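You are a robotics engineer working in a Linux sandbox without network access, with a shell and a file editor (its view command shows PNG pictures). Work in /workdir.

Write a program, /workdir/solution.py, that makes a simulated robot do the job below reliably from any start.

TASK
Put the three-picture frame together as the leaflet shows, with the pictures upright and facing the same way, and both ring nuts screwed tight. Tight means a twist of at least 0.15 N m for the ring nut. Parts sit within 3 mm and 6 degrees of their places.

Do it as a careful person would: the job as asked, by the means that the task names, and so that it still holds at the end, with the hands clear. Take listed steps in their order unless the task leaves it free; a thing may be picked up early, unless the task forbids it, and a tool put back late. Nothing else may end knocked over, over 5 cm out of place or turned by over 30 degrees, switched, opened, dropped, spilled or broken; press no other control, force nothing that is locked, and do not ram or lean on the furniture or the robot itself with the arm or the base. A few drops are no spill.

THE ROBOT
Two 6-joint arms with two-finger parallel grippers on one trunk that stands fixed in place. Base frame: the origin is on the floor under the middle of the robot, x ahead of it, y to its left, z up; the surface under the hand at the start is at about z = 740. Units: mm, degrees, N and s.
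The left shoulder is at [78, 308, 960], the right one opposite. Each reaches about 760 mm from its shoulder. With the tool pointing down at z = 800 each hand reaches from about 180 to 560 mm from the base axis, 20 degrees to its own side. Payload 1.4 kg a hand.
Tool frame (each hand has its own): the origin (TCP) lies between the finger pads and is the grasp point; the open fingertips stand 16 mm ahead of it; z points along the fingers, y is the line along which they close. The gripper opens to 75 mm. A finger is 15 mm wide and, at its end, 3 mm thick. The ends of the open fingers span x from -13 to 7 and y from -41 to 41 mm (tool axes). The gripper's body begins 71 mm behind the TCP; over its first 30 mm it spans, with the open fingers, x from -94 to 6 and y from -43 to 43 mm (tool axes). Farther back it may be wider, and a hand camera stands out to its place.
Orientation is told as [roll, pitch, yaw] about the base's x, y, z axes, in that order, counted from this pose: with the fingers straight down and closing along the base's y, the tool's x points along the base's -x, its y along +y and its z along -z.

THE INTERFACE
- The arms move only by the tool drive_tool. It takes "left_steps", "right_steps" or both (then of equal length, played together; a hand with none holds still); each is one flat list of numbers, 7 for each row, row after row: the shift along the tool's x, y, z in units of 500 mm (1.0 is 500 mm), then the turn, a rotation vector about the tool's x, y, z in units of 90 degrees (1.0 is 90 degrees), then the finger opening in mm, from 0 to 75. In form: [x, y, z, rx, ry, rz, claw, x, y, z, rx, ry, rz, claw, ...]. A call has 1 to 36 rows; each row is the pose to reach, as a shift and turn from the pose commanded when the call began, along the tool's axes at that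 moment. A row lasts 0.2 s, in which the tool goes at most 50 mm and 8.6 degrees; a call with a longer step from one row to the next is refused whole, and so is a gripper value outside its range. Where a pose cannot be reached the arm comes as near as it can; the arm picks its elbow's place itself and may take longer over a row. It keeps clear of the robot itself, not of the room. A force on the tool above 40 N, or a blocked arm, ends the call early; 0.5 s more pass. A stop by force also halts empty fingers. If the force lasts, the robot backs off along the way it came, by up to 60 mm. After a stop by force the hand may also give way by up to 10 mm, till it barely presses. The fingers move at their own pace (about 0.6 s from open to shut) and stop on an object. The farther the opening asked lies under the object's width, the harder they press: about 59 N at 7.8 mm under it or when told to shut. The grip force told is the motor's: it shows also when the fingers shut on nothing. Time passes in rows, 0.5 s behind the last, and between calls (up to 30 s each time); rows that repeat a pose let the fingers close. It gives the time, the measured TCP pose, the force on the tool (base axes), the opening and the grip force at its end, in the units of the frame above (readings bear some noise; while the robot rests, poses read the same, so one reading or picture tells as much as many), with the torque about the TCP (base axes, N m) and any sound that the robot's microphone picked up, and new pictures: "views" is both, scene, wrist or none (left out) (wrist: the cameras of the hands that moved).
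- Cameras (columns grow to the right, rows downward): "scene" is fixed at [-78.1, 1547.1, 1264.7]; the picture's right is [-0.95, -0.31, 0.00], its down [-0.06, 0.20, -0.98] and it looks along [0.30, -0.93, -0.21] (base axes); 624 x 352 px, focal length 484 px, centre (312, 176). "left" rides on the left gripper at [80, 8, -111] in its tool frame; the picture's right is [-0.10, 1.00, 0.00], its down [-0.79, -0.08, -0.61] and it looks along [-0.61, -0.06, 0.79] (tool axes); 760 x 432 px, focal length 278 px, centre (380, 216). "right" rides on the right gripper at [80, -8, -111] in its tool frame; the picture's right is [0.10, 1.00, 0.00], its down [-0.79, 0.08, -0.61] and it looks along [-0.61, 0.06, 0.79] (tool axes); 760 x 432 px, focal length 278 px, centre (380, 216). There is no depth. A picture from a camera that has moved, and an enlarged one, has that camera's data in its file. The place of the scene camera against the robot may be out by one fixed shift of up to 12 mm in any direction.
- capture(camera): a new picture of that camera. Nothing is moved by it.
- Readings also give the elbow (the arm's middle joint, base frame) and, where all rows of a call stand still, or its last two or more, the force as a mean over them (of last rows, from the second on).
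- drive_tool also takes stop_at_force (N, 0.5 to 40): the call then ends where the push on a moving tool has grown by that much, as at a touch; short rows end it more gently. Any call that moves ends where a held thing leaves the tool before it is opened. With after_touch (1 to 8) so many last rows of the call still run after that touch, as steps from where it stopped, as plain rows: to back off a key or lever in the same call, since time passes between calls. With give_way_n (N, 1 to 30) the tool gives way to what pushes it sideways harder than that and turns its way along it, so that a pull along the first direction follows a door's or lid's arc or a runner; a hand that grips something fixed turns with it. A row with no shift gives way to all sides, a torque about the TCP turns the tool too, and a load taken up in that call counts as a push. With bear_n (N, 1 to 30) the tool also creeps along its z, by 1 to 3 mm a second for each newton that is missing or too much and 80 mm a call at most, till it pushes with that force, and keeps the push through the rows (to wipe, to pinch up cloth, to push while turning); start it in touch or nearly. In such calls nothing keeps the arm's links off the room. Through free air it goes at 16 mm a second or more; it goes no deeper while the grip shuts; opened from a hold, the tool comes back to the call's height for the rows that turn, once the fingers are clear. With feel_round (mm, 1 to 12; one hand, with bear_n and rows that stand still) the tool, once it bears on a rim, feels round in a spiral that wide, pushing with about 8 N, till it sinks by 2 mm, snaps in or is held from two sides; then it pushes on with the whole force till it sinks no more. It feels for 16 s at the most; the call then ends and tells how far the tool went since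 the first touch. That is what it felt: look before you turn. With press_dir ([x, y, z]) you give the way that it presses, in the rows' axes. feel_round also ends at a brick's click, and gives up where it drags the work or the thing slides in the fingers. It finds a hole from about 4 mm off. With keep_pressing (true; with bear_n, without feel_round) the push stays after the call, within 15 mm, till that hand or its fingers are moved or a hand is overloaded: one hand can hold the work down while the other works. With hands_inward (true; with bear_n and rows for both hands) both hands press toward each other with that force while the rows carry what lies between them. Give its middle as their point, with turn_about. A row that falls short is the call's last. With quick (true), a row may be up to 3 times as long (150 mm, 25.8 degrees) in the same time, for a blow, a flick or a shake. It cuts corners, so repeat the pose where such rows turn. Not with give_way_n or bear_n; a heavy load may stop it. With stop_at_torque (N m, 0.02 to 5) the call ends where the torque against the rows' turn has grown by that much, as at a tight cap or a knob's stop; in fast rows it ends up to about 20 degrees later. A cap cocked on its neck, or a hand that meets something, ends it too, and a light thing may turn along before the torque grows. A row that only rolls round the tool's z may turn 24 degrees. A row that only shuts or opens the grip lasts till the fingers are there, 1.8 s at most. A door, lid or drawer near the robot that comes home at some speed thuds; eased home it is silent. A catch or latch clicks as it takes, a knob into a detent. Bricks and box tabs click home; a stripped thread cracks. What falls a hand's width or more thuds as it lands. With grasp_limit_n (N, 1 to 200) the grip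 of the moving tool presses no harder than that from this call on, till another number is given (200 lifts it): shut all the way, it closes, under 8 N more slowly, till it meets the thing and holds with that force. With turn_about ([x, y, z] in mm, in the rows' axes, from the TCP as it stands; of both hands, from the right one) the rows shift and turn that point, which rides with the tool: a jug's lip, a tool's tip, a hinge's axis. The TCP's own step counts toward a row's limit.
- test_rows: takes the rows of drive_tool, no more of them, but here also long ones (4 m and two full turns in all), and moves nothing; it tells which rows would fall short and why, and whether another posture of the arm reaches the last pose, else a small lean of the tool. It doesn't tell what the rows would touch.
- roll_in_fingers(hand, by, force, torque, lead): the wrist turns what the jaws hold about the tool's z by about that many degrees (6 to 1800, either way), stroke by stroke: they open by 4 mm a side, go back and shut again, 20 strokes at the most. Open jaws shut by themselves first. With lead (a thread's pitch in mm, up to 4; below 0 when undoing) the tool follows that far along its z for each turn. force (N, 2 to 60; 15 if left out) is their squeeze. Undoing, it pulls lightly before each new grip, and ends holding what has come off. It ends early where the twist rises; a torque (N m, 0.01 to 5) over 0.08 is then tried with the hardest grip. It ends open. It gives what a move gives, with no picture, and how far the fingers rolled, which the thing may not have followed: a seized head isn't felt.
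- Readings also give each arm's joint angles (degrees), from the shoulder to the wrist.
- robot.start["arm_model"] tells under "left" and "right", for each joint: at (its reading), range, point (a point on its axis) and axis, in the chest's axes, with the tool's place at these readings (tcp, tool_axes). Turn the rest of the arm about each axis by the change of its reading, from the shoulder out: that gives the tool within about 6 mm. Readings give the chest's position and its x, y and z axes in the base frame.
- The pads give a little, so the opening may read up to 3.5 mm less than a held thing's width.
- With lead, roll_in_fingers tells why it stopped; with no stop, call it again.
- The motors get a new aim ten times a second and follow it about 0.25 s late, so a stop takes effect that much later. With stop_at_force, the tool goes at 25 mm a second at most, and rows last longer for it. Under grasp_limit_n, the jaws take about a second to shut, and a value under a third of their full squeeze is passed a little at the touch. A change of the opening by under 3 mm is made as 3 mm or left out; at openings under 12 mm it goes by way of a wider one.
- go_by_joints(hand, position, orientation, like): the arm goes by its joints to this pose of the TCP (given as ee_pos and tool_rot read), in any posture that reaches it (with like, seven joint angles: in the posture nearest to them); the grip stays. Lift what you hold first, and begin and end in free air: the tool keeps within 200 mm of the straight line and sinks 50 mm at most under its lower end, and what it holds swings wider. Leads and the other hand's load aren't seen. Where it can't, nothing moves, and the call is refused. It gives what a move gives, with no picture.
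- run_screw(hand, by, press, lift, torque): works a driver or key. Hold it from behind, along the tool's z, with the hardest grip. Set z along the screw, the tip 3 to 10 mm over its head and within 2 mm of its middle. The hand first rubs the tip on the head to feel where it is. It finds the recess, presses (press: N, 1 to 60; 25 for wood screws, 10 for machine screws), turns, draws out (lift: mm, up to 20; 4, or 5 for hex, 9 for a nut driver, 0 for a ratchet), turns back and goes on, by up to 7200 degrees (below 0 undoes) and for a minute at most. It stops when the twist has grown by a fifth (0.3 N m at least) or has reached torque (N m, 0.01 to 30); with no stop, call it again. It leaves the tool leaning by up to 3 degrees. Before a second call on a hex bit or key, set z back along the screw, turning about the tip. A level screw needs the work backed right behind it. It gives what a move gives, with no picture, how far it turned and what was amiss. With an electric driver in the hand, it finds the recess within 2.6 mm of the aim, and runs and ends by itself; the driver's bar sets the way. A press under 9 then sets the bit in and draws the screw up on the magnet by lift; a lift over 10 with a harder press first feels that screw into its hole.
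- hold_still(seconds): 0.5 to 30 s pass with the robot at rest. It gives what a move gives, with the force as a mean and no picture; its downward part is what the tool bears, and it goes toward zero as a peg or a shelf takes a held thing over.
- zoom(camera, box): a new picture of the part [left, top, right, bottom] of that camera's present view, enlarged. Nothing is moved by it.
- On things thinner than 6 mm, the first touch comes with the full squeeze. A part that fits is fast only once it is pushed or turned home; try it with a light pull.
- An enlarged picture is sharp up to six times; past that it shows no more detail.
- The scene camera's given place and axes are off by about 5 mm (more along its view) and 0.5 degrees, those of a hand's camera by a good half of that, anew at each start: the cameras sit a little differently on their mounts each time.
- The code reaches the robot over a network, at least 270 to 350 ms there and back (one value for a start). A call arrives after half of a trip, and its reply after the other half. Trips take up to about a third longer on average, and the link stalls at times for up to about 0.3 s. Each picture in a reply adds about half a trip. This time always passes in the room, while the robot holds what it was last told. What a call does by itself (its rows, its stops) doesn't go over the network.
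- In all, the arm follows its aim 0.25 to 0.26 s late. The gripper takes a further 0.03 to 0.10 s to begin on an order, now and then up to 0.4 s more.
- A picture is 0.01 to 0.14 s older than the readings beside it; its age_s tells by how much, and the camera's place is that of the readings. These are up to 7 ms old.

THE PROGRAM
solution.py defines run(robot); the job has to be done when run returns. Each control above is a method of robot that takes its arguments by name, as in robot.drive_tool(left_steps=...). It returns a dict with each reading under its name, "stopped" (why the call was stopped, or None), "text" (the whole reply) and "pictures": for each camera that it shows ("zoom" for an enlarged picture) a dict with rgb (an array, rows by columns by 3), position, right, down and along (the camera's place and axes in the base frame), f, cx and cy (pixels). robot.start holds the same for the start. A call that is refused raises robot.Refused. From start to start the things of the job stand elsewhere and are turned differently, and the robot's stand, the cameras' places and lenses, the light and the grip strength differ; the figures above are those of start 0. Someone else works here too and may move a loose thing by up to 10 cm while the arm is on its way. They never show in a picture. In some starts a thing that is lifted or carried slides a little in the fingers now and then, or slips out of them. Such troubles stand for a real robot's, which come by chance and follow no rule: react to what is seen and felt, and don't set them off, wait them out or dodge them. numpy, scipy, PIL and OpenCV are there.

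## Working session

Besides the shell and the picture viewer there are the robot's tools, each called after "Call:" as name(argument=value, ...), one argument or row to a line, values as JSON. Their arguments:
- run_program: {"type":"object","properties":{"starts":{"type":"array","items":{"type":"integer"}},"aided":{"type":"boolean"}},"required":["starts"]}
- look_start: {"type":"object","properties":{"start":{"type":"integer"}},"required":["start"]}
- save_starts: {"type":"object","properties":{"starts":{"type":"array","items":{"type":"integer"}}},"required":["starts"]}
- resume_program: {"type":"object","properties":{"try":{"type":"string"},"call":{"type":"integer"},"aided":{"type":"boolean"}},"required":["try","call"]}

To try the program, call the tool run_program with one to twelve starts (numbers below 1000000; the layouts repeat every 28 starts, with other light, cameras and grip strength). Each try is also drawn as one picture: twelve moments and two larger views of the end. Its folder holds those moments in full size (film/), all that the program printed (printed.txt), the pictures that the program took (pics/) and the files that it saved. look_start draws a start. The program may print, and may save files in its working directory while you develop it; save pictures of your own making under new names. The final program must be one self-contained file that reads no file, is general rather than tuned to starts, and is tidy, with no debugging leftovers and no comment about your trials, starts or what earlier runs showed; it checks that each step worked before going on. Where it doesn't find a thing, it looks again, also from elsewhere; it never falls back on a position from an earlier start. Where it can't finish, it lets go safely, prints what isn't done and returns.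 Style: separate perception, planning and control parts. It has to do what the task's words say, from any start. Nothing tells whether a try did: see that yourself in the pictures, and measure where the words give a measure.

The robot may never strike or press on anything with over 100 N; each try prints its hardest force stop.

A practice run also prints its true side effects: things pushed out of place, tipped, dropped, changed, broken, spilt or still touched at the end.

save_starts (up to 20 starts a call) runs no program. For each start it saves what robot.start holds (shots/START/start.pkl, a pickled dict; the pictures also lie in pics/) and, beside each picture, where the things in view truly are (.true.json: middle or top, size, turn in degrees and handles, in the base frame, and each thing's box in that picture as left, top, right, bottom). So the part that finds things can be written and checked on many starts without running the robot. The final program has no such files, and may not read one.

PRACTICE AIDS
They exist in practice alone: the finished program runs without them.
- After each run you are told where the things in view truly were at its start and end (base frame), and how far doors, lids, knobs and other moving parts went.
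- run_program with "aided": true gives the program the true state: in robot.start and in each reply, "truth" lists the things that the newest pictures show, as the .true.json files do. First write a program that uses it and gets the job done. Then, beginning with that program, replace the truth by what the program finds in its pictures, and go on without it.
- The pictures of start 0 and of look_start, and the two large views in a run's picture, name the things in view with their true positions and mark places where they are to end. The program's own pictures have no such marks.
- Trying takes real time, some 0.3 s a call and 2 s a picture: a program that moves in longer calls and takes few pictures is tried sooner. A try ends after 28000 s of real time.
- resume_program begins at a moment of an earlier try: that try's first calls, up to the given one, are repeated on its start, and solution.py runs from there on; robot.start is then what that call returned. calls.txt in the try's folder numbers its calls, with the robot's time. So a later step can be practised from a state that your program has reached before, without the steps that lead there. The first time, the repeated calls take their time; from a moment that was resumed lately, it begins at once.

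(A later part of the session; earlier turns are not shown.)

```bash
cd /workdir; cat src/p85_survey.py src/p40_spot.py; cat src/dev_base.py src/dev_truth.py src/dev_full.py
```

```text
# ======================================================================================================================
# Control: taking stock of the table
# ======================================================================================================================

class Surveyor(Worker):
    """Looks over the table, from one outlook after another, till all things of the job are on the map."""
    STOCK = {FOOT: 1, LEAFLET: 1, HEAD: 1, POST: 4, CARD: 3, TRAY: 2, NUT: 2}
    # For the left hand, and mirrored for the right one: the TCP's place, its forward lean and its yaw.
    OUTLOOKS = (((330, 90, 1010, 18, -10), (300, 340, 1020, 12, 0), (350, 280, 1000, 28, 0)),
                ((420, 200, 960, 15, -20), (280, 430, 980, 25, -15), (430, 300, 960, 20, 0)),
                ((270, 200, 990, 0, 0), (360, 20, 980, 10, -25), (300, 480, 1000, 10, 20), (400, 420, 980, 30, 10)))

    def every(self, kind):
        return [thing for thing in self.world.things if thing.kind is kind]

    def missing(self):
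        return [kind for kind, count in self.STOCK.items() if len(self.every(kind)) < count]

    def loose(self, kind):
        """The things of a kind that are not yet part of the frame."""
        return [thing for thing in self.every(kind) if not isinstance(thing.carrier, Thing)]

    def survey(self):
        """Forgets what stands on the table, apart from the frame, and finds it anew."""
        for thing in [thing for thing in self.world.things if thing.carrier is None and thing.kind is not FOOT]:
            self.world.remove(thing)
        self.shunned = self.shunned[-6:]
        for outlooks in self.OUTLOOKS:
            for hand in self.hands:
                for x, y, z, lean, yaw in outlooks:
                    if self.missing() or outlooks is self.OUTLOOKS[0]:
                        side = -SENSE[hand.side]
                        self.go(hand, joints_for(hand.side, shift(x, side * y, z) @ turn(2, side * yaw) @ turn(1, -lean) @ FINGERS_DOWN))
                        self.scan(hand)
                self.park(hand)
        for thing in [thing for thing in self.world.things if thing.kind in (POST, CARD, HEAD) and thing.carrier is None]:
            self.world.rests(thing, (0, 0, 0), self.floor_under(thing), 0.5)
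        for tray in self.every(TRAY):
            for y in (-40, 50) * bool(tray.pose[1, 3] > 0):
                self.world.add(PEG, turn(2, 180 * (tray.pose[0, 0] < 0)) @ shift(70, y, 5), 1e-4 * np.eye(6), tray)

    def floor_under(self, thing):
        return TABLE + 5 * any(np.all(np.abs(apply(inv(tray.pose), thing.pose[:3, 3])[:2]) < (160, 100)) for tray in self.every(TRAY))

    def inspect(self, thing):
        """Finds a small thing anew from close by, along with what is around it."""
        point = apply(thing.pose, thing.kind.middle)
        hand = self.left if point[1] > 0 else self.right
        self.park(self.other(hand))
        self.go(hand, self.planner.viewpoint(hand, point, 260, room=40))
        self.world.remove(thing)
        self.scan(hand)
        if thing.kind in self.missing():
            raise Trouble(f"the {thing.kind.name} is not where it was")
        return self.every(thing.kind)[-1]

    def scan(self, hand):
        """Checks the large things that are known in the hand's whole picture, and looks for the missing ones."""
        shot = self.eyes[hand].shoot()
        for kind in (FOOT, HEAD, POST, TRAY, LEAFLET):
            for thing in self.every(kind):
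                if np.linalg.norm(thing.pose[:3, 3] - hand.camera[:3, 3]) < Overview.RANGE:
                    self.eyes[hand].fit(shot, thing)
        overview = Overview(shot, hand.camera)
        for kind in self.missing():
            tried = []
            while kind in self.missing() and len(tried) < 8:
                ground = self.guess(hand, overview, kind, tried)
                if ground is None:
                    break
                tried.append(ground)
                self.discover(hand, kind, ground)

    def guess(self, hand, overview, kind, tried):
        """The likeliest place for a thing that is neither tried nor taken by a known thing."""
        back = inv(hand.camera)
        blockers = self.world.blockers(hand)[:2] + [(back @ thing.pose, thing.kind.bounds, 3.0) for thing in self.world.things if thing.kind is not TRAY]
        taken = tried + [thing.pose for thing in self.every(kind) if kind is TRAY]
        return overview.guess(CLUES[kind], hand.camera, blockers, taken)

    def suppose(self, hand, kind, ground, rest):
        """Puts a thing on the map as it was glimpsed, with the collar or the stand that it comes in."""
        clue, lever = CLUES[kind], adjoint(inv(rest))
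        thing = self.world.add(kind, ground @ rest, lever @ spread(1000, 1000, clue.give, clue.sway, clue.sway, 300) @ lever.T)
        self.world.glimpsed(thing, hand, 1.3 * clue.step, clue.spin)
        if kind in (POST, CARD):
            self.world.add(COLLAR if kind is POST else STAND, np.eye(4), 1e-4 * np.eye(6), thing)
        return thing

    def discover(self, hand, kind, ground):
        """Looks closely at a place where a thing may be, and keeps the thing on the map if its outline is there."""
        eye, clue, fits = self.eyes[hand], CLUES[kind], []
        shot = eye.shoot(np.concatenate([apply(ground @ rest, corners_of(box)) for rest in clue.rests for box in kind.bounds]), 12)
        for rest in clue.rests:
            thing = self.suppose(hand, kind, ground, rest)
            fits.append(eye.trial(shot, thing))
            self.world.remove(thing)
        fit, rest = max(zip(fits, clue.rests), key=lambda pair: pair[0].found * pair[0].support * pair[0].pieces / (pair[0].pieces + 10))
        note_discovery(hand, kind, shot, ground, fit, fits, hand.camera @ fit.seen @ inv(rest), self.world.blockers(hand))
        if fit.found and fit.support > clue.support and fit.pieces >= clue.pieces:
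            turned = yaw_of(inv(ground) @ hand.camera @ fit.seen @ inv(rest))
            thing = self.suppose(hand, kind, ground @ turn(2, turned), rest)
            self.world.saw(thing, hand, fit, kind.shape.error)
            if kind is CARD:
                thing.hue = art_hue(shot, fit.seen)


# ======================================================================================================================
# Perception: spotting things anywhere on the table by their colours
# ======================================================================================================================

@dataclass
class Clue:
    """How a kind of thing is spotted. Points and poses are given from the ground under the thing's middle."""
    colour: str             # shows at the points `inner`
    inner: np.ndarray
    against: str            # does not show at the points `outer`
    outer: np.ndarray
    rests: list             # the poses that the thing may have
    least: float            # the score that a place needs
    support: float = 0.65   # the share of the outline that then has to be found there
    pieces: int = 15        # and the number of its pieces that have to show
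    view: float = 0.85      # the share of the points that has to be in view
    step: float = 3         # places are tried on a grid of this size, at these yaws, from `nearest` mm ahead on
    yaws: range = range(1)
    nearest: float = 220
    level: float = TABLE + 4
    give: float = 2.5       # how far the level, the tilt and the yaw may be off
    sway: float = 0.4
    spin: float = 3.0


def rail_points(height):
    along = np.linspace(-144, 144, 19)
    return ("red", lattice((-10, 10), along, height),
            "red", np.r_[lattice((-34, 34), along[::3], height), lattice((-8, 0, 8), (-170, -160, 160, 170), height)])


def tray_rim(out):
    return np.r_[lattice((-165 - out, 165 + out), np.linspace(-90, 90, 6), 8), lattice(np.linspace(-140, 140, 8), (-105 - out, 105 + out), 8)]


CLUES = {
    FOOT: Clue(*rail_points(RAIL_TOP - TABLE), [shift(z=RAIL_TOP - TABLE)], 0.7, view=0.7, step=7, yaws=range(-24, 25, 3),
               level=TABLE, give=0.3, sway=0.1),
    HEAD: Clue(*rail_points(14), [np.eye(4)], 0.7, step=7, yaws=range(0, 180, 4)),
    TRAY: Clue("pale", tray_rim(-12), "pale", tray_rim(15), [np.eye(4)], 0.65, view=0.7, step=10, yaws=range(-90, 90, 5),
               level=TABLE, give=0.5, sway=0.2),
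    LEAFLET: Clue("pale", np.r_[lattice(-90, np.linspace(-195, 195, 9), 10), lattice(-71, np.linspace(-195, 195, 9), 50)],
                  "pale", np.r_[lattice(-110, np.linspace(-195, 195, 9), 0), lattice(-90, (-250, -230, 230, 250), (10, 30))],
                  [np.eye(4)], 0.6, pieces=13, view=0.6, step=10, yaws=range(-24, 25, 4), nearest=600, level=TABLE, give=1.0, sway=1.0),
    POST: Clue("teal", lattice((-5, 5), (-5, 5), np.linspace(20, 82, 5)), "teal", lattice(0, 0, (-12, -6, 108, 116)),
               [turn(2, yaw) for yaw in range(0, 180, 45)], 0.75, spin=15),
    CARD: Clue("art", lattice(0, np.linspace(-16, 16, 5), np.linspace(26, 46, 4)),
               "tinged", np.r_[lattice(0, (-32, 32), (22, 50, 66)), lattice(0, (-15, 0, 15), 66)],
               [turn(2, yaw) for yaw in (-25, 0, 25)], 0.2, view=0.99, spin=10),
    NUT: Clue("brass", lattice((-8, -3, 3, 8), (-8, -3, 3, 8), 9), "brass", ring_of(circle(30, 10), 9),
              [turn(2, yaw) @ shift(x=-14) @ LYING for yaw in range(0, 360, 40)] + [turn(2, yaw) for yaw in range(0, 180, 45)],
              0.25, pieces=32, view=0.75, sway=7, spin=15),
}
ART_HUES = {"flower": 10.0, "elephant": 55.0, "fish": -130.0}


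def chroma(rgb):
    """How red (against green) and how yellow (against blue) colours are, whatever their brightness."""
    return -np.diff(np.log(rgb + 8), axis=-1)


class Overview:
    """A whole picture, with its colours told against the table's own."""
    RANGE = 580

    def __init__(self, shot, camera):
        self.shot, tones = shot, chroma(shot.smooth)
        pixels = shot.project(apply(inv(camera), lattice(np.arange(280, 640, 10), np.arange(-520, 521, 10), TABLE)))
        samples = shot.lookup(tones, pixels[shot.inside(pixels)])
        wood = np.median(samples[np.argsort(samples.sum(1))][int(0.6 * len(samples)):int(0.85 * len(samples))], 0)
        red, yellow = np.moveaxis(tones - wood, -1, 0)
        around = cv2.medianBlur(np.clip(128 + 100 * yellow, 0, 255).astype(np.uint8), 41) / 100 - 1.28
        self.colours = {"red": (red - 0.04) / 0.1, "pale": (-red - 0.04) / 0.06, "teal": (-red - 0.3) / 0.15,
                        "art": np.maximum(red - 0.12, -yellow - 0.42) / 0.15, "tinged": np.minimum((red + 0.08) / 0.15, 0.6),
                        "brass": (yellow - around - 0.04) / 0.35}

    def open_view(self, blockers):
        """Which pixels show none of the blockers."""
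        columns, rows = (np.arange(1.5, size, 4) for size in self.shot.size)
        shut = hidden(2000 * self.shot.rays(lattice(rows, columns)[:, ::-1]), blockers).reshape(len(rows), -1)
        return cv2.resize(np.uint8(~shut), self.shot.rgb.shape[1::-1], interpolation=cv2.INTER_NEAREST)

    def guess(self, clue, camera, blockers, taken):
        """The likeliest place on the ground for a thing, away from the places `taken`; None if there is none."""
        shot, spots = self.shot, lattice(np.arange(clue.nearest, 900, clue.step), np.arange(-650, 650, clue.step), clue.level)
        spots = spots[np.linalg.norm(spots - camera[:3, 3], axis=1) < self.RANGE + np.ptp(clue.inner[:, 1]) / 2]
        for place in taken:
            spots = spots[np.linalg.norm((spots - place[:3, 3])[:, :2], axis=1) > 12 + 0.5 * np.ptp(clue.inner[:, :2], axis=0).max()]
        free = self.open_view(blockers)
        colours = [np.float32(np.clip(self.colours[name], 0, 1) * free) for name in (clue.colour, clue.against)]
        best, least = None, clue.least
        for yaw in clue.yaws:
            sums = []
            for points, colour in zip((clue.inner, clue.outer), colours):
                pixels = shot.project(apply(inv(camera), spots)[:, None] + apply(turn(2, yaw), points) @ camera[:3, :3])
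                inside = shot.inside(pixels)
                sums.append([(shot.lookup(image, pixels) * inside).mean(1) for image in (colour, free)])
            (inner, seen), (outer, seen_around) = sums
            scores = (inner / np.maximum(seen, 0.1) - outer / np.maximum(seen_around, 0.3)) * np.sqrt(seen) * (seen + seen_around > 2 * clue.view)
            if len(scores) and scores.max() > least:
                best, least = pose(spots[scores.argmax()]) @ turn(2, yaw), scores.max()
        SCORE[0] = least
        return best


def art_hue(shot, seen):
    """The hue, in degrees, of what is painted on a picture that stands at the pose `seen` in the camera."""
    tones = chroma(shot.lookup(shot.smooth, shot.project(apply(seen, lattice(-2.5, np.arange(-31, 32), np.arange(20, 67))))))
    tones -= np.median(tones[np.argsort(np.linalg.norm(tones, axis=1))[:len(tones) // 3]], 0)
    painted = tones[np.argsort(-np.linalg.norm(tones, axis=1))[:len(tones) // 5]]
    return np.degrees(np.arctan2(*np.median(painted, 0)[::-1]))


import pickle, traceback, time
np.set_printoptions(precision=2, suppress=True, linewidth=200)
VIEWS = []; NOTES = []
def note(*a):
    NOTES.append(' '.join(str(x) for x in a))
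_fit = Eye.fit
def fit_logged(self, shot, body, shape=None, *a, **k):
    seen, _, doubt = self.world.expect(body, self.hand); bl = self.world.blockers(self.hand, body); t0 = time.process_time()
    f = _fit(self, shot, body, shape, *a, **k)
    name = 'fingers' if isinstance(body, Hand) else body.kind.name
    if not hasattr(shot, 'jpg'): shot.jpg = cv2.imencode('.jpg', shot.rgb[..., ::-1], [1, 97, cv2.IMWRITE_JPEG_SAMPLING_FACTOR, cv2.IMWRITE_JPEG_SAMPLING_FACTOR_444])[1]
    VIEWS.append(dict(jpg=shot.jpg, f=shot.f, cx=shot.centre[0] + .5, cy=shot.centre[1] + .5, name=name, side=self.hand.side, expected=seen, doubt=doubt, blockers=bl,
                      seen=f.seen, support=f.support, found=f.found, opening=self.hand.opening, camera=self.hand.camera, reading=self.hand.reading.copy(), call=CALLS[0]))
    note('  v%d' % (len(VIEWS) - 1), self.hand.side[0], name, 'z%.1f' % (shot.f / 278), 'sup %.2f' % f.support, f.pieces, '' if f.found else 'LOST', offset(seen, f.seen), 'sd', np.sqrt(np.diag(doubt)).round(1), '%.1fs' % (time.process_time() - t0))
    return f
Eye.fit = fit_logged
CALLS = [0]; TRUTH = {}
_call = Link.call
def call_logged(self, control, **k):
    CALLS[0] += 1
    r = _call(self, control, **k)
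    if r.get('truth'): TRUTH['last'] = r['truth']
    if r.get('stopped'): note('STOP', CALLS[0], r['stopped'][:110])
    for key in r:
        if not key.startswith(('left_', 'right_', 'chest', 'time', 'text', 'truth', 'pictures', 'stopped')) and 'allow' not in key and key != 'taken' and control != 'zoom': note('KEY', CALLS[0], key, str(r[key])[:150])
    return r
Link.call = call_logged
def dump():
    pickle.dump(VIEWS, open('views.pkl', 'wb')); open('notes.txt', 'w').write('\n'.join(NOTES) + '\n')
def truths(robot):
    T = {}
    for t in robot.start['truth']: T.setdefault(t['name'], []).append(t)
    return T
def true_pose(t, kind, sign=1):
    return pose(t['centre']) @ turn(2, t['yaw'] + 90) @ turn(1, sign * t['tilt']) @ pose(-kind.middle)
LOG = []
_send = Arm.send
def send_logged(self, poses, jaws=None, **options):
    r = _send(self, poses, jaws, **options); s = self.side
    LOG.append(dict(call=CALLS[0], side=s, cmd=self.commanded.copy(), q=self.hand.reading.copy(), F=r[s + '_force'], M=r[s + '_moment'], w=r[s + '_grip_width'], g=r[s + '_gripper_force'], t=r['time']))
    return r
Arm.send = send_logged
_dump = dump
def dump():
    _dump(); pickle.dump(LOG, open('log.pkl', 'wb'))
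np.set_printoptions(formatter={'float_kind': lambda x: '%.2f' % x})
def note(*a): NOTES.append(' '.join('%.2f' % x if isinstance(x, float) else str(x) for x in a))
def truth_survey(w):
    seen = {}
    for h in w.hands: w.park(h); w.calibrate(h)
    for h in w.hands:
        for x, y in ((450, 260), (520, 60)):
            w.go(h, w.planner.viewpoint(h, np.array([x, -SENSE[h.side] * y, 750.]), 400, room=150)); w.eyes[h].shoot()
            for t in TRUTH['last']: seen[t['name'], tuple(t['centre'])] = t
        w.park(h)
    W = w.world; w.posts, w.nuts, w.cards, w.trays = [], [], {}, []
    for (n, c), t in seen.items():
        if n == 'foot rail': w.foot = W.add(FOOT, shift(c[0], c[1], RAIL_TOP), spread(2, 2, .3, .1, .1, .5))
        flat = spread(2, 2, .3, .3, .3, 3)
        if n == 'grooved post': w.posts.append(W.add(POST, true_pose(t, POST), flat)); W.add(COLLAR, np.eye(4), 1e-4 * np.eye(6), w.posts[-1])
        if n.endswith('picture'): w.cards[n.split()[1]] = o = W.add(CARD, true_pose(t, CARD), flat); W.add(STAND, np.eye(4), 1e-4 * np.eye(6), o)
        if n == 'head rail': w.head = W.add(HEAD, true_pose(t, HEAD) @ turn(2, 0), flat)
        if n == 'ring nut': w.nuts.append(W.add(NUT, true_pose(t, NUT, -1) @ turn(2, 180), spread([2] * 3, [4] * 3)))
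        if n.endswith('tray'): w.trays.append(W.add(TRAY, shift(c[0], c[1], TABLE) @ turn(2, t['yaw'] + 90), np.eye(6)))
        if n == 'frame post tray':
            for y in (-40, 50): W.add(PEG, shift(70, y, 5), np.eye(6), w.trays[-1])
        if n == 'picture frame leaflet': W.add(Kind('leaflet', None, [((-70, -215, 0), (70, 215, 270))]), shift(c[0], c[1], TABLE) @ turn(2, t['yaw'] + 90), np.eye(6))
def truth_of(name, near):
    c = [t for t in TRUTH.get('last', []) if t['name'] == name]
    t = min(c, key=lambda t: np.linalg.norm(np.array(t['centre']) - near)) if c else None
    return t and (t['centre'], t['yaw'], t['tilt'])
import copy
class _P(pickle.Pickler):
    def persistent_id(self, o):
        if isinstance(o, Kind): return ('kind', o.name, o.bounds)
        if o is ROBOT[0]: return ('robot',)
        if isinstance(o, type) and globals().get(o.__name__) is o: return ('class', o.__name__)
class _U(pickle.Unpickler):
    def persistent_load(self, p):
        if p[0] == 'robot': return ROBOT[0]
        if p[0] == 'class': return globals()[p[1]]
        return next((k for k in globals().values() if isinstance(k, Kind) and k.name == p[1]), None) or Kind(p[1], None, p[2])
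ROBOT = [None]
def checkpoint(w, name):
    ROBOT[0] = w.link.robot; note('CHECKPOINT', name, 'call', CALLS[0])
    with open(name + '.pkl', 'wb') as f: _P(f).dump((w, CALLS[0]))
def restore(robot, blob):
    import io, base64, zlib
    ROBOT[0] = robot; w, CALLS[0] = _U(io.BytesIO(zlib.decompress(base64.b64decode(blob)))).load(); return w
SCORE = [0]
NAMES = {'foot rail': 'foot rail', 'leaflet': 'leaflet', 'tray': 'tray', 'head rail': 'head rail', 'post': 'grooved post', 'picture': ' picture', 'ring nut': 'ring nut'}
def note_discovery(hand, kind, shot, ground, fit, fits, seen, blockers):
    shot.jpg = cv2.imencode('.jpg', shot.rgb[..., ::-1], [1, 97, cv2.IMWRITE_JPEG_SAMPLING_FACTOR, cv2.IMWRITE_JPEG_SAMPLING_FACTOR_444])[1]
    VIEWS.append(dict(jpg=shot.jpg, f=shot.f, cx=shot.centre[0] + .5, cy=shot.centre[1] + .5, name=kind.name, side=hand.side, expected=inv(hand.camera) @ ground @ CLUES[kind].rests[0], doubt=np.eye(6), blockers=blockers,
                      seen=fit.seen, support=fit.support, found=True, opening=hand.opening, camera=hand.camera, reading=hand.reading.copy(), call=CALLS[0], ground=ground))
    tr = [t for t in TRUTH.get('last', []) if t['name'].endswith(NAMES[kind.name])]
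    t = min(tr, key=lambda t: np.hypot(*(ground[:2, 3] - t['centre'][:2]))) if tr else None
    note('D v%d' % (len(VIEWS) - 1), hand.side[0], kind.name, 'score %.2f' % SCORE[0], '' if fit.found else 'LOST', 'sup', np.sort([f.support for f in fits])[::-1][:3], fit.pieces, 'at %d,%d' % tuple(ground[:2, 3]),
         'tilt %.0f' % tilt_of(seen), 'dz %.0f' % (seen[2, 3] - ground[2, 3]), 'true %.0f' % np.hypot(*(ground[:2, 3] - t['centre'][:2])) if t else '')
ALL = {}
_call2 = Link.call
def call_truth(self, control, **k):
    r = _call2(self, control, **k)
    for t in r.get('truth') or []: ALL[t['name'], tuple(t['centre'])] = t
    return r
Link.call = call_truth
def report(w):
    for th in w.world.things:
        if th.kind.name in NAMES:
            c = apply(th.pose, th.kind.middle); tr = [t for t in ALL.values() if t['name'].endswith(NAMES[th.kind.name])]
            t = min(tr, key=lambda t: np.hypot(*(c[:2] - t['centre'][:2]))) if tr else None
            if t: note('R', th.kind.name, c - t['centre'], 'yaw %.0f' % wrap(yaw_of(th.pose) - t['yaw'] - 90, 180), 'tilt %.0f/%d' % (tilt_of(th.pose), t['tilt']), t['name'][:14] if th.kind is CARD else '', '%.0f' % th.hue if th.kind is CARD else '')
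            else: note('R', th.kind.name, c, yaw_of(th.pose))
    note('R missing', [k.name for k in w.missing()])

_run = run
def step_done(job, name):
    note('DONE c%d' % CALLS[0], 't%d' % LOG[-1]['t'], name); checkpoint(job, 'c%d' % CALLS[0]); NOTES.pop(); dump_notes()
def on_trouble(job): pass
def dump_notes(): open('notes.txt', 'w').write('\n'.join(NOTES) + '\n')
def run(robot):
    try: _run(robot)
    except Exception: traceback.print_exc(); note('CRASH', traceback.format_exc()[-300:])
    finally: dump()
```

```bash
cd /workdir; for s in 0 2 4 6 13 17; do W=110 ./nt 030_start$s | grep '==\|DONE\|TROUBLE\|CRASH\|STOP\|KEY\|^R missing'; done
```

```text
== 030_start0
R missing ['head rail']
DONE c83 t233 finding the parts
DONE c137 t326 post 1
DONE c175 t405 post 2
DONE c214 t486 post 3
DONE c236 t533 post 4
DONE c269 t596 picture 1
DONE c303 t666 picture 2
DONE c352 t770 picture 3
TROUBLE c352 no head rail is to be seen
TROUBLE c479 the head rail does not go onto the rods
TROUBLE c511 the head rail is not where it was
TROUBLE c567 no head rail is to be seen
TROUBLE c721 the head rail does not go onto the rods
== 030_start2
R missing []
DONE c70 t169 finding the parts
DONE c127 t269 post 1
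TROUBLE c183 the post does not go into its socket
TROUBLE c228 the post does not go into its socket
TROUBLE c337 the post does not go into its socket
TROUBLE c387 the post does not go into its socket
DONE c472 t1009 post 2
TROUBLE c540 the post does not go into its socket
TROUBLE c588 the post does not go into its socket
DONE c679 t1452 post 3
TROUBLE c700 the post is not seen in the fingers
DONE c717 t1526 post 4
DONE c744 t1576 picture 1
DONE c768 t1616 picture 2
DONE c793 t1659 picture 3
TROUBLE c898 the head rail does not go onto the rods
TROUBLE c994 the head rail does not go onto the rods
DONE c1100 t2100 the head rail
DONE c1160 t2215 putting on the right ring nut
DONE c1248 t2504 running down the right ring nut
STOP 1277 stopped in row 17 (left hand): the held thing left the tool; the commanded pose is now the measured 
TROUBLE c1278 the left arm was stopped: stopped in row 17 (left hand): the held thing left the tool; the comma
STOP 1328 stopped in row 7 (left hand): the held thing left the tool; the commanded pose is now the measured o
TROUBLE c1329 the left arm was stopped: stopped in row 7 (left hand): the held thing left the tool; the comman
TROUBLE c1363 the right camera cannot be brought there
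TROUBLE c1366 the right camera cannot be brought there
TROUBLE c1401 the ring nut is not where it was
== 030_start4
R missing []
DONE c51 t110 finding the parts
DONE c88 t180 post 1
DONE c125 t254 post 2
DONE c172 t347 post 3
DONE c213 t429 post 4
DONE c240 t481 picture 1
DONE c272 t542 picture 2
DONE c307 t607 picture 3
DONE c349 t674 the head rail
TROUBLE c484 the ring nut does not go onto the rod
TROUBLE c566 the ring nut does not go onto the rod
TROUBLE c693 the ring nut has not stayed on the rod
TROUBLE c881 the ring nut is not where it was
TROUBLE c1069 the ring nut is not where it was
== 030_start6
R missing []
DONE c50 t104 finding the parts
DONE c98 t195 post 1
DONE c136 t275 post 2
DONE c166 t332 post 3
DONE c188 t376 post 4
TROUBLE c253 the right arm was stopped: it fell short
DONE c277 t547 picture 1
TROUBLE c401 the picture does not go into the grooves
TROUBLE c560 the picture does not go into the grooves
TROUBLE c589 no way was found to take the picture
TROUBLE c613 no way was found to take the picture
TROUBLE c637 no way was found to take the picture
== 030_start13
R missing []
DONE c50 t107 finding the parts
DONE c106 t218 post 1
DONE c144 t294 post 2
DONE c205 t413 post 3
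TROUBLE c223 the post is not seen in the fingers
TROUBLE c237 the post is not seen in the fingers
TROUBLE c315 the post is not seen in the fingers
TROUBLE c328 the post is not seen in the fingers
TROUBLE c409 the post is not seen in the fingers
== 030_start17
R missing []
DONE c56 t115 finding the parts
DONE c85 t167 post 1
DONE c131 t264 post 2
DONE c153 t308 post 3
DONE c176 t357 post 4
DONE c224 t454 picture 1
TROUBLE c232 the picture is not in the fingers
DONE c305 t609 picture 2
DONE c338 t669 picture 3
TROUBLE c479 the head rail does not go onto the rods
DONE c515 t927 the head rail
DONE c622 t1112 putting on the right ring nut
TROUBLE c692 the right arm cannot reach
TROUBLE c723 the right arm cannot reach
TROUBLE c726 the right arm has no clear way
TROUBLE c729 the right arm has no clear way
TROUBLE c731 the right arm has no clear way
```

```bash
cd /workdir; cat src/p30_parts.py; cat src/p20_fit.py
```

```text
# ======================================================================================================================
# The things of the job. Seen from the robot, x runs through the finished frame, y along it and z up.
# ======================================================================================================================

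D = dict(rod=141.1, r=2.17, s1=40.57, s2=121.6, sx=10.35, sy=9.3, w=17.0, bz=-2.0, hz=-10.0, hin=17.6,
         px=10, py=8.95, gd=4.1, gw=3.35, pb=0.5, cw=35, ct=2.5, cb=0.5, hw=17, hl=150, hh=16, hr=3.4, hy=141.2, hb=12.2,
         nr=7.95, nh=13.95, nc=0.75, nz=25.2, nR=10.0, nt=2.03, nb=3.0, fx=6.3, fz=15.1, f2=-5.2, f3=-24.9, t1=3.12, t2=8.06)
TABLE = 740.0
FLOOR_GIVE = 4.5
RAIL_TOP = 777.0
SOCKET_DEPTH = 10.0
SOCKETS = (-121.6, -40.55, 40.55, 121.6)
ROD = 141.1
ROD_TOP = 96.0
HEAD_SEAT, HEAD_TOP = 70.8, 86.8
THREAD_START = 91.2
THREAD_PITCH = 0.8


def ring_of(points, z):
    return np.c_[points, np.full(len(points), z)]


def rectangle(x, y):
    return np.array([(x, -y), (x, y), (-x, y), (-x, -y)], float)


def circle(radius, count=24):
    angles = np.arange(count) * 2 * np.pi / count
    return radius * np.c_[np.cos(angles), np.sin(angles)]


def finger_shape(opening, D=D):
    shape = Shape()
    for s in (-1, 1):
        y = s * opening / 2
        shape.mark((D["fx"], y, D["fz"]), (D["f2"], y, D["fz"]), -EZ, -s * EY, DARK)
        shape.mark((D["f2"], y, D["fz"]), (D["f3"], y, -8.9), EX, -s * EY, DARK)
        shape.mark((D["fx"], y + s * D["t1"], 13.1), (D["fx"], y + s * D["t2"], -14.9), EX, s * EY, DARK)
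        shape.mark((D["fx"], y, D["fz"]), (D["fx"], y + s * 3, D["fz"]), EX, EZ, DARK)
    return shape


def foot_shape(D=D):
    """The foot rail in its holder, from the middle of its top face."""
    shape, w = Shape(), D["w"]
    shape.solid((-w, -150, -20), (w, 150, 0))
    for s in (-1, 1):
        shape.ridge((s * w, -150, 0), (s * w, 150, 0), EZ, s * EX, DARK)
        shape.ridge((-w, s * 149.8, 0), (w, s * 149.8, 0), EZ, s * EY, DARK, ANY)
        shape.mark((s * w, -140, D["bz"]), (s * w, 140, D["bz"]), s * EX, EZ, GOLD)
        shape.mark((s * D["hin"], -148, D["hz"]), (s * D["hin"], 148, D["hz"]), s * EX, -EZ, DARK)
        shape.cylinder((0, s * D["rod"], 3), (0, s * D["rod"], 81), D["r"], BRASS)
        shape.cylinder((0, s * D["rod"], 84), (0, s * D["rod"], 93), 2.4, BRASS)
    for y in (-D["s2"], -D["s1"], D["s1"], D["s2"]):
        shape.patch(ring_of(rectangle(D["sx"], D["sy"]) + (0, y), 0), EZ, DARK)
    return shape


def post_shape(D=D):
    """A post from the middle of its lower end; the grooves face along y."""
    def section(inset):
        x, y, slot, floor = D["px"] - inset, D["py"] - inset, D["gw"] + inset, D["py"] - D["gd"] - inset
        half = np.array([(x, y), (slot, y), (slot, floor), (-slot, floor), (-slot, y), (-x, y)])
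        return np.r_[half, -half]
    shape = Shape()
    shape.loft([ring_of(section(0), 0), ring_of(section(0), 86)], TEAL, ANY)
    shape.solid((D["gw"], -D["py"], 0), (D["px"], D["py"], 86))
    shape.solid((-D["px"], -D["py"], 0), (-D["gw"], D["py"], 86))
    shape.solid((-D["px"], D["gd"] - D["py"], 0), (D["px"], D["py"] - D["gd"], 86))
    return shape


def card_shape(D=D):
    """A picture from the middle of its lower edge; it faces along -x."""
    shape = Shape()
    shape.loft([ring_of(rectangle(D["ct"], D["cw"]), z) for z in (0, 70)], ANY, ANY)
    shape.solid((-2.5, -35, 0), (2.5, 35, 70))
    return shape


def head_shape(D=D):
    """The head rail from the middle of its underside."""
    shape = Shape()
    shape.loft([ring_of(rectangle(D["hw"], D["hl"]), z) for z in (0, D["hh"])], DARK, ANY)
    shape.solid((-17, -150, 0), (17, 150, 16))
    for s in (-1, 1):
        shape.patch(ring_of(circle(D["hr"], 10) + (0, s * D["hy"]), D["hh"]), EZ, DARK)
        shape.mark((s * D["hw"], -140, D["hb"]), (s * D["hw"], 140, D["hb"]), s * EX, EZ, GOLD)
    return shape


def nut_shape(D=D):
    """A ring nut from the middle of its seating face; one looks through its ring along x."""
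    shape, r, c, h = Shape(), D["nr"], D["nc"], D["nh"]
    shape.loft([ring_of(circle(radius), z) for radius, z in ((r - c, 0), (r, c), (r, h - c), (r - c, h))], BRASS)
    for box in ((5.4, 5.4), (7.1, 2.8), (2.8, 7.1)):
        shape.solid((-box[0], -box[1], 0), (box[0], box[1], h))
    ring = np.c_[np.zeros(12), circle(D["nR"], 12) + (0, D["nz"])]
    for a, b in zip(ring, np.roll(ring, -1, 0)):
        if a[2] + b[2] > 2 * D["nz"] - 17.5:
            shape.cylinder(a, b, D["nt"], BRASS)
    return shape


def tray_shape():
    """A tray from the middle of its underside."""
    shape = Shape(1.5, 0.5)
    shape.loft([ring_of(rectangle(161, 101), 0), ring_of(rectangle(165, 105), 11)], PALE)
    return shape


def leaflet_shape():
    """The leaflet, which stands like a tent, from the middle of the table under it."""
    shape = Shape(2.0, 0.7)
    corners = np.array([(-96, 210, 0), (-96, -210, 0), (37, -210, 265), (37, 210, 265)], float)
    face = unit(np.array([-265.0, 0, 133]))
    for a, b in ((0, 1), (1, 2), (3, 0)):
        shape.mark(corners[a], corners[b], face, np.cross(corners[b] - corners[a], face), PALE)
    return shape


class Kind:
    """What things of one sort share: outline, boxes that hide (screen) and boxes to keep clear of (bounds)."""

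    def __init__(self, name, shape, bounds):
        self.name, self.shape, self.bounds = name, shape, np.array(bounds, float)
        self.screen = shape.boxes if shape and len(shape.boxes) else self.bounds
        low, high = self.bounds[:, 0].min(0), self.bounds[:, 1].max(0)
        self.middle, self.size = (low + high) / 2, (high - low).max()

    @cached_property
    def balls(self):
        """Points along the edges of the bounds, and balls (x, y, z, radius) that fill them."""
        balls = []
        for low, high in self.bounds:
            radius = (high - low).min() / 2
            steps = [np.linspace(a + radius, b - radius, int(np.ceil((b - a - 2 * radius) / 9)) + 1) for a, b in zip(low, high)]
            balls.append(ring_of(list(itertools.product(*steps)), radius))
            balls += [ring_of(np.linspace(a, b, int(np.abs(a - b).sum() / 14) + 2), 0)
                      for a, b in itertools.combinations(corners_of((low, high)), 2) if np.count_nonzero(a - b) == 1]
        return np.unique(np.concatenate(balls), axis=0)


FOOT = Kind("foot rail", foot_shape(), [((-17, -150, -20), (17, 150, 0)), ((-40, -167, -37), (40, 167, -10))]
            + [((-2.2, y - 2.2, 0), (2.2, y + 2.2, ROD_TOP)) for y in (-ROD, ROD)])
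POST = Kind("post", post_shape(), [((-10, -9, 0), (10, 9, 86))])
CARD = Kind("picture", card_shape(), [((-2.5, -35, 0), (2.5, 35, 70))])
HEAD = Kind("head rail", head_shape(), [((-17, -150, 0), (17, 150, 16))])
NUT = Kind("ring nut", nut_shape(), [((-8, -8, 0), (8, 8, 14)), ((-2, -12, 14), (2, 12, 37))])
COLLAR = Kind("collar", None, [((-17, -16, -3), (17, 16, 13))])
STAND = Kind("picture stand", None, [((-10.5, -43, -3), (10.5, 43, 15))])
TRAY = Kind("tray", tray_shape(), [((-165, -105, 0), (165, 105, 5 - FLOOR_GIVE))]
            + [((x - 3, -105, 0), (x + 3, 105, 12 - FLOOR_GIVE)) for x in (-162, 162)]
            + [((-165, y - 3, 0), (165, y + 3, 12 - FLOOR_GIVE)) for y in (-102, 102)])
PEG = Kind("peg", None, [((-2, -2, 0), (2, 2, 10))])
LEAFLET = Kind("leaflet", leaflet_shape(), [((-96 + 16 * k, -210, 0), (96, 210, 33 * (k + 1))) for k in range(8)])

RING = np.array([0, 0, 25.2])
LYING = shift(z=11.15) @ turn(1, 105)


# ======================================================================================================================
# Perception: fitting the outlines of known shapes to pictures
# ======================================================================================================================

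# The way in which the colour changes on leaving a thing across its edge. ANY has no fixed way; NONE is not used.
NONE, ANY, DARK, TEAL, BRASS, GOLD, PALE, INK = range(-1, 7)
TINTS = np.array([[0, 0, 0], [0.4, 0.4, 0.2], [0.7, -0.28, -0.28], [-0.25, -0.25, 0.8], [-0.5, -0.5, 0.3],
                  [-0.15, -0.3, -0.55], [0.25, 0.35, 0.4]], np.float32)
OPPONENT = np.array([[1 / 3, 0.8, 0.4], [1 / 3, -0.8, 0.4], [1 / 3, 0.0, -0.8]], np.float32)


class Shot:
    """One picture, whole or enlarged, with the pixel maths of its camera."""

    def __init__(self, picture):
        self.rgb = np.asarray(picture["rgb"])[..., :3]
        self.f = float(picture["f"])
        self.centre = np.array([picture["cx"], picture["cy"]], float) - 0.5
        self.size = np.array(self.rgb.shape[1::-1], float)
        self.smooth = cv2.GaussianBlur(self.rgb.astype(np.float32), (0, 0), 0.7)
        self._edge_maps = {}

    def project(self, points):
        return self.f * points[..., :2] / np.maximum(points[..., 2:], 1.0) + self.centre

    def rays(self, pixels):
        pixels = np.asarray(pixels, float)
        return np.concatenate([(pixels - self.centre) / self.f, np.ones(pixels.shape[:-1] + (1,))], -1)

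    def inside(self, pixels, margin=0.0):
        return np.all((pixels >= margin) & (pixels <= self.size - 1 - margin), axis=-1)

    def lookup(self, image, pixels):
        u = np.rint(np.clip(pixels, 0, self.size - 1)).astype(int)
        return image[u[..., 1], u[..., 0]]

    def edge_maps(self, tint, blur):
        """For twelve outward directions: how well an edge of this tint is supported within `blur` pixels."""
        if (tint, 0) not in self._edge_maps:
            image = cv2.GaussianBlur(self.smooth, (0, 0), 0.7)
            value = image.mean(2) if tint == ANY else image @ TINTS[tint]
            gx, gy = (cv2.Sobel(value, cv2.CV_32F, i, 1 - i, scale=0.125) for i in (1, 0))
            size = np.hypot(gx, gy) + 1e-6
            contrast = (size / (cv2.blur(image.mean(2), (7, 7)) + 25)) ** 2
            strength = 255 * contrast / (contrast + 0.035 ** 2)
            maps = []
            for angle in np.arange(12, dtype=np.float32) * np.float32(np.pi / 6):
                agree = (gx * np.cos(angle) + gy * np.sin(angle)) / size
                agree = np.square(agree if tint == ANY else np.maximum(agree, 0))
                maps.append((strength * agree * agree * agree).astype(np.uint8))
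            self._edge_maps[tint, 0] = maps
        if (tint, blur) not in self._edge_maps:
            reach = np.ones((blur | 1, blur | 1), np.uint8)
            self._edge_maps[tint, blur] = np.array([cv2.GaussianBlur(cv2.dilate(m, reach), (0, 0), blur / 2)
                                                    for m in self._edge_maps[tint, 0]])
        return self._edge_maps[tint, blur]


class Shape:
    """Straight edges and cylinders that show in a picture, and the boxes that hide what lies behind them.
    No picture tells the shape's pose better than to `mm` and `degrees`."""

    def __init__(self, mm=0.08, degrees=0.08):
        self.edges, self.cylinders, self.boxes = [], [], np.zeros((0, 2, 3))
        self.error = spread([mm] * 3, [degrees] * 3)

    def ridge(self, a, b, face, other, tint, crease=NONE):
        """A convex edge between two faces; `crease` is its tint where both of them show."""
        self.edges.append((np.array([a, b], float), np.array([face, other], float), tint, crease, False))

    def mark(self, a, b, face, outward, tint):
        """A border within one face, or of a face whose neighbour does not matter."""
        self.edges.append((np.array([a, b], float), np.array([face, outward], float), tint, tint, True))

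    def patch(self, corners, face, tint):
        """The border of a patch whose corners run counter-clockwise about the normal of its face."""
        for a, b in zip(corners, np.roll(corners, -1, 0)):
            self.mark(a, b, face, np.cross(b - a, face), tint)

    def loft(self, rings, tint, crease=NONE):
        """A body through counter-clockwise rings of corners, from the lowest ring to the highest."""
        rings = np.asarray(rings, float)
        ahead = np.roll(rings, -1, 1)
        sides = unit(np.cross((ahead - rings)[:-1], np.diff(rings, axis=0)))
        faces = np.concatenate([np.broadcast_to(-EZ, rings[:1].shape), sides, np.broadcast_to(EZ, rings[:1].shape)])
        for level, k in np.ndindex(*rings.shape[:2]):
            self.ridge(rings[level, k], ahead[level, k], faces[level, k], faces[level + 1, k], tint, crease)
            if level < len(sides) and np.cross(sides[level, k - 1], sides[level, k])[2] > 0:
                self.ridge(rings[level, k], rings[level + 1, k], sides[level, k - 1], sides[level, k], tint, crease)

    def cylinder(self, a, b, radius, tint):
        self.cylinders.append((np.array([a, b], float), radius, tint))

    def solid(self, low, high):
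        self.boxes = np.concatenate([self.boxes, [[low, high]]])

    @cached_property
    def _edge_table(self):
        return [np.array(column) for column in zip(*self.edges)]

    def outline(self, eye):
        """The edges seen from this point: their ends, ordered so that the outside lies to the left, and their tints."""
        ends, faces, tints, creases, flat = self._edge_table
        facing = np.einsum("nfi,ni->nf", faces, unit(eye - ends.mean(1)))
        both = ~flat & (facing.min(1) > 0.02)
        tints = np.where(both, creases, tints)
        keep = np.where(flat, facing[:, 0] > 0.1, facing.max(1) > 0.02) & (tints != NONE)
        ends, out, tints = ends[keep], np.where((flat | both)[:, None], faces[:, 1], faces.sum(1))[keep], tints[keep]
        if self.cylinders:
            axes, radii, kinds = (np.array(column) for column in zip(*self.cylinders))
            along, toward = unit(axes[:, 1] - axes[:, 0]), eye - axes[:, 0]
            toward = toward - along * (along * toward).sum(1, keepdims=True)
            near = np.minimum(radii / np.linalg.norm(toward, axis=1), 0.99)[:, None]
            for sign in (-1, 1):
                aside = radii[:, None] * (near * unit(toward) + sign * np.sqrt(1 - near ** 2) * np.cross(along, unit(toward)))
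                ends, out, tints = np.r_[ends, axes + aside[:, None]], np.r_[out, aside], np.r_[tints, kinds]
        ordered = (np.cross(ends[:, 1] - ends[:, 0], ends[:, 0] - eye) * out).sum(1) > 0
        return np.where(ordered[:, None, None], ends, ends[:, ::-1]), tints


def hidden(points, blockers):
    """Which points, given in the camera, lie behind one of the blockers: (pose in the camera, boxes, growth)."""
    result = np.zeros(len(points), bool)
    for seen, boxes, grow in blockers:
        back = inv(seen)
        eye, ray = back[:3, 3], points @ back[:3, :3].T
        ray = np.where(np.abs(ray) < 1e-6, 1e-6, ray)[:, None]
        a, b = (boxes[:, 0] - grow - eye) / ray, (boxes[:, 1] + grow - eye) / ray
        enter, leave = np.minimum(a, b).max(2), np.maximum(a, b).min(2)
        result |= ((enter < leave) & (enter < 1) & (enter > 0)).any(1)
    return result


def visible_pieces(shape, seen, shot, blockers, length=None):
    """Cuts the outline of a shape, at the pose `seen` in the camera, into pieces of about `length` pixels."""
    length = length or 14 * (shot.f / 278) ** 0.5
    ends, tints = shape.outline(inv(seen)[:3, 3])
    rays = unit(apply(seen, ends))
    span = shot.f * np.linalg.norm(np.cross(rays[:, 0], rays[:, 1]), axis=1)
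    counts = np.where(span > 3, np.minimum(span // length + 1, 200), 0).astype(int)
    edge = np.repeat(np.arange(len(ends)), counts)
    index = np.arange(len(edge)) - np.repeat(np.cumsum(counts) - counts, counts)
    trim = np.minimum(0.2, (1.5 + shot.f / 600) / span[edge])[:, None]
    along = trim + (1 - 2 * trim) * (index[:, None] + (0, 1)) / counts[edge, None]
    pieces = ends[edge, :1] + along[..., None] * (ends[edge, 1:] - ends[edge, :1])
    points = apply(seen, pieces.reshape(-1, 3))
    good = (points[:, 2] > 20) & shot.inside(shot.project(points), 3)
    good[good] = ~hidden(points[good], [(seen, shape.boxes, -0.4)] + blockers)
    good = good.reshape(-1, 2).all(1)
    return pieces[good], tints[edge[good]]


def outward(ends):
    return unit(ends[..., 1, :] - ends[..., 0, :]) @ np.array([[0.0, -1.0], [1.0, 0.0]])


def pixel_jacobian(shot, seen, points, normals):
    """Pixels that each point moves along its normal for a unit nudge of the shape."""
    c = apply(seen, points)
    pull = shot.f / c[:, 2:] * np.c_[normals, -(normals * c[:, :2]).sum(1) / c[:, 2]] @ seen[:3, :3]
    return np.c_[pull, np.radians(np.cross(points, pull))]


def edge_candidates(shot, ends, tints, reach, count=4):
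    """The strongest edges across each piece: their outward distances from it in pixels and their strengths."""
    along = np.linspace(0, 1, 10)[None, :, None, None]
    across = np.arange(-reach - 2, reach + 2.01, 0.5)
    grid = (ends[:, None, None, 0] * (1 - along) + ends[:, None, None, 1] * along
            + across[:, None] * outward(ends)[:, None, None])
    flat = grid.reshape(-1, len(across), 2).astype(np.float32)
    strip = cv2.remap(shot.smooth, flat[..., 0], flat[..., 1], cv2.INTER_CUBIC, borderMode=cv2.BORDER_REPLICATE)
    profile = strip.reshape(len(ends), 10, -1, 3).mean(1)
    profile = cv2.GaussianBlur(profile, (0, 1), sigmaX=1.0 if shot.f < 500 else 2.0, borderType=cv2.BORDER_REPLICATE)
    change = profile[:, 2:] - profile[:, :-2]
    slope = np.where(tints[:, None] == ANY, np.linalg.norm(change @ OPPONENT, axis=2),
                     np.einsum("nwc,nc->nw", change, TINTS[tints]))
    left, mid, right = slope[:, :-2], slope[:, 1:-1], slope[:, 2:]
    size = np.where((mid > left) & (mid >= right) & (mid > 0), mid / (profile[:, 2:-2].mean(2) + 25), 0)
    where = across[2:-2] + 0.25 * (left - right) / np.minimum(left - 2 * mid + right, -1e-6)
    best = np.argsort(-size, axis=1)[:, :count]
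    size = np.take_along_axis(size, best, 1)
    return np.where(size > 0, np.take_along_axis(where, best, 1), 0), size ** 2 / (size ** 2 + 0.022 ** 2)


class Fit:
    """A shape's pose in the camera, the information (inverse covariance) that the picture gave about it,
    the share of its outline that was found, and the number of pieces in that outline."""

    def __init__(self, seen, information=np.zeros((6, 6)), support=0.0, pieces=0):
        self.seen, self.information, self.support, self.pieces = seen, information, support, pieces


def refine(shape, seen, shot, blockers, doubt, prior, slack=(1.6, 0.8, 0.5)):
    """Pulls the outline onto the edges nearby. `doubt` is the covariance of the pose `prior`; `slack` tells
    how far off, in mm, edges are looked for in each round."""
    stiffness = np.linalg.inv(doubt)
    fit = Fit(seen)
    for give in slack:
        pieces, tints = visible_pieces(shape, seen, shot, blockers)
        if len(pieces) < 3:
            return Fit(seen)
        ends = shot.project(apply(seen, pieces))
        per_mm = shot.f / apply(seen, pieces.mean(1))[:, 2]
        where, strength = edge_candidates(shot, ends, tints, int(np.clip(2.5 * give * np.median(per_mm), 3, 40)))
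        J = pixel_jacobian(shot, seen, pieces.mean(1), outward(ends))
        noise = 1.5 * np.hypot(0.35, 0.08 * per_mm)
        home, step = offset(seen, prior), np.zeros(6)
        for part in np.linspace(0, 1, 10):
            sigma = (np.maximum(give * per_mm, noise) ** (1 - part) * noise ** part)[:, None]
            weight = strength * np.exp(-0.5 * ((where - (J @ step)[:, None]) / sigma) ** 2)
            weight /= weight.sum(1, keepdims=True) + 0.15
            scaled = weight * (1.5 / sigma) ** 2
            information = J.T @ (scaled.sum(1)[:, None] * J)
            step = np.linalg.solve(information + stiffness, J.T @ (scaled * where).sum(1) + stiffness @ home)
        seen = seen @ nudge(step)
        fit = Fit(seen, information, float(weight.sum(1).mean() / 0.87), len(J))
    return fit


def search(shape, seen, shot, blockers, doubt, blurs, tries=600):
    """Random search, within the covariance `doubt`, for the pose whose outline lies best on edges."""
    rng = np.random.default_rng(0)
    stiffness = np.linalg.inv(doubt)
    steps = rng.multivariate_normal(np.zeros(6), doubt, 4 * tries)
    best = seen
    for blur in blurs:
        pieces, tints = visible_pieces(shape, best, shot, blockers, 10)
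        if len(pieces) < 4:
            break
        keep = np.unique(np.linspace(0, len(pieces) - 1, 130).astype(int))
        pieces, tints = pieces[keep], tints[keep]
        ends = shot.project(apply(seen @ nudge(steps), pieces.reshape(-1, 3))).reshape(len(steps), -1, 2, 2)
        normals, middle = outward(ends), ends.mean(2)
        direction = np.rint(np.arctan2(normals[..., 1], normals[..., 0]) * 6 / np.pi).astype(int) % 12
        u = np.rint(np.clip(middle, 0, shot.size - 1)).astype(int)
        hits = np.zeros(direction.shape)
        for tint in np.unique(tints):
            k = tints == tint
            hits[:, k] = shot.edge_maps(tint, blur)[direction[:, k], u[:, k, 1], u[:, k, 0]] / 255
        score = np.where(shot.inside(middle), hits, 0.25).mean(1) - 0.004 * np.einsum("ni,ij,nj->n", steps, stiffness, steps)
        elite = steps[np.argsort(-score)[:30]]
        scatter = rng.multivariate_normal(np.zeros(6), 0.5 * np.cov(elite.T) + 1e-3 * doubt, tries)
        steps = np.r_[elite, elite[(30 * rng.random(tries) ** 2).astype(int)] + scatter * rng.choice([0.3, 1.0], (tries, 1))]
        best = seen @ nudge(elite[0])
    return best


def fit_shape(shape, expected, shot, blockers, doubt):
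    """The best fit near the expected pose; a search comes first where the outline may lie far from it."""
    pieces, _ = visible_pieces(shape, expected, shot, blockers)
    if len(pieces) < 4:
        return Fit(expected)
    J = pixel_jacobian(shot, expected, pieces.mean(1), outward(shot.project(apply(expected, pieces))))
    pixels = np.sqrt(np.einsum("ni,ij,nj->n", J, doubt, J).mean())
    loose = pixels * apply(expected, pieces.mean(1))[:, 2].mean() / shot.f > 0.6
    fit = refine(shape, expected, shot, blockers, doubt, expected, (1.6, 0.8, 0.5) if loose else (0.8, 0.5))
    if loose or fit.support < 0.7:
        blurs = (25, 15, 15, 9, 9, 5, 5, 3) if pixels > 20 else (15, 9, 9, 5, 5, 3) if pixels > 6 else (9, 5, 5, 3)
        other = refine(shape, search(shape, expected, shot, blockers, 1.5 * doubt, blurs), shot, blockers, doubt, expected)
        if other.support > fit.support + 0.02 and other.pieces > 0.5 * fit.pieces:
            return other
    return fit
```

```bash
cd /workdir; W=170 ./nt 030_start0 | sed -n '1,/DONE c83/p' | grep -i 'head\|^R\|foot' | head -50; W=170 ./nt 030_start0 | sed -n '/TROUBLE c352/,/TROUBLE c479/p' | grep -v 'trim\|^D.*\(nut\|post\|tray\|leaflet\)' | head -90
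```

```text
D v4 l foot rail score 0.91  sup [0.99] 105 at 465,-153 tilt 2 dz 13 true 23
R foot rail [-9.96 -7.14 -8.52] yaw -1 tilt 0/0  
R leaflet [-5.14 -12.24 -0.93] yaw -1 tilt 3/0  
R post [-5.34 -5.60 -0.08] yaw -1 tilt 0/0  
R post [-3.36 -5.48 -0.36] yaw -0 tilt 0/0  
R post [-4.61 -4.13 -0.13] yaw -1 tilt 0/0  
R ring nut [-4.54 -7.42 -0.81] yaw 1 tilt 105/105  
R ring nut [-6.78 -6.87 -0.86] yaw -1 tilt 107/105  
R post [-6.17 -4.61 -0.07] yaw 0 tilt 0/0  
R tray [-5.51 -5.34 -3.61] yaw -1 tilt 0/0  
R picture [-15.29 -7.87 -0.06] yaw 0 tilt 0/0 small fish pic -121
R picture [-14.18 -7.17 -0.07] yaw -0 tilt 0/0 small flower p 3
R picture [-14.03 -5.12 -0.10] yaw -0 tilt 0/0 small elephant 40
R tray [-13.58 -6.84 -5.19] yaw -0 tilt 0/0  
R missing ['head rail']
TROUBLE c352 no head rail is to be seen
D v302 r head rail score 0.83  sup [0.94] 69 at 430,-391 tilt 1 dz 3 true 16
move head rail 0.17 right lean 20 34.00 [455.23 -137.21 846.71] True
  near [1.12 -1.13 -0.10 -0.11 0.23 -0.11]
take head rail right miss [0.85 -0.66 -2.44 -0.16 -0.00 -0.36] width 33.60
  aim 0 seen [-0.89 -1.97 -2.20 -2.21] h 2.0 [0.52 -0.52 -0.14]
  aim 1      [-0.70 -1.62 -1.90 -1.85] h 4.8 [0.39 0.00 -0.12]
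  aim 2      [0.54 0.77 0.31 0.57] h 6.8 [0.21 0.44 0.06]
  aim 2 seen [0.74 0.55 0.37 0.35] h 7.1 [0.20 0.49 0.03]
  PECK c404 [0.62 1.34 -2.09] [0.83 1.35 -0.20]
  ends [1.33 0.76 96.33] [1.71 0.76 95.21]
  aim 0 seen [0.56 0.18 -0.25 0.03] h 9.1 [0.02 0.29 -0.08]
  PECK c413 [1.20 1.07 -1.19] [0.76 1.07 -0.16]
  ends [0.48 0.83 95.95] [1.18 0.83 95.11]
  aim 0 seen [-0.30 -0.41 -1.37 -0.52] h 8.5 [-0.11 0.04 -0.16]
  aim 1      [0.01 -0.43 0.62 -0.55] h 9.0 [-0.10 0.35 0.19]
  aim 1 seen [0.32 -0.63 0.91 -0.77] h 8.8 [-0.03 0.48 0.19]
  aim 2      [1.07 0.86 0.24 0.73] h 7.9 [-0.05 0.50 -0.10]
  aim 3      [-0.24 -0.58 0.33 -0.70] h 5.5 [0.07 0.35 0.18]
  aim 3 seen [-0.12 -0.68 0.70 -0.81] h 5.2 [0.11 0.48 0.24]
  PECK c431 [-0.28 0.32 -1.65] [1.25 0.33 -0.66]
  ends [1.62 0.12 95.32] [0.28 0.12 95.32]
  aim 0 seen [0.18 0.22 1.47 0.17] h 4.5 [-0.09 0.06 0.29]
  aim 1      [1.61 0.38 0.66 0.35] h 8.9 [-0.39 0.73 -0.17]
  aim 2      [-1.71 -0.58 0.47 -0.65] h 7.8 [-0.16 0.51 0.49]
  aim 3      [1.04 -0.36 -1.47 -0.46] h 9.1 [-0.18 0.42 -0.45]
  aim 4      [-0.27 0.35 0.77 0.24] h 9.6 [-0.17 0.72 0.27]
  aim 4 seen [-0.09 0.31 1.05 0.19] h 9.2 [-0.11 0.81 0.30]
  PECK c447 [-0.82 0.85 -2.21] [0.88 0.86 -0.83]
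  ends [1.25 0.64 95.42] [-0.14 0.64 95.13]
  aim 0 seen [-1.39 -0.22 0.00 -0.31] h 9.7 [-0.25 0.35 0.34]
  aim 1      [-1.45 -0.68 -1.53 -0.81] h 6.4 [0.03 -0.28 0.05]
  aim 2      [1.71 0.58 1.21 0.49] h 9.4 [-0.26 0.42 -0.05]
  aim 3      [0.14 -0.13 -0.73 -0.23] h 7.4 [-0.07 -0.03 -0.12]
  aim 3 seen [0.25 -0.07 -0.58 -0.18] h 6.6 [-0.02 -0.06 -0.11]
  PECK c462 [-0.40 0.70 -2.02] [-0.51 0.71 -1.20]
  ends [-0.37 0.68 95.59] [0.02 0.68 95.19]
  aim 0 seen [-1.35 0.04 -2.71 0.02] h 4.8 [-0.19 -0.41 -0.26]
  aim 1      [0.57 0.35 -0.31 0.31] h 8.5 [-0.36 0.26 -0.15]
  aim 1 seen [0.72 0.18 -0.19 0.14] h 8.4 [-0.35 0.30 -0.15]
  PECK c475 [-0.27 0.05 -1.26] [-0.78 0.06 -0.25]
  ends [-0.48 -0.02 95.44] [0.18 -0.02 95.12]
TROUBLE c479 the head rail does not go onto the rods
```

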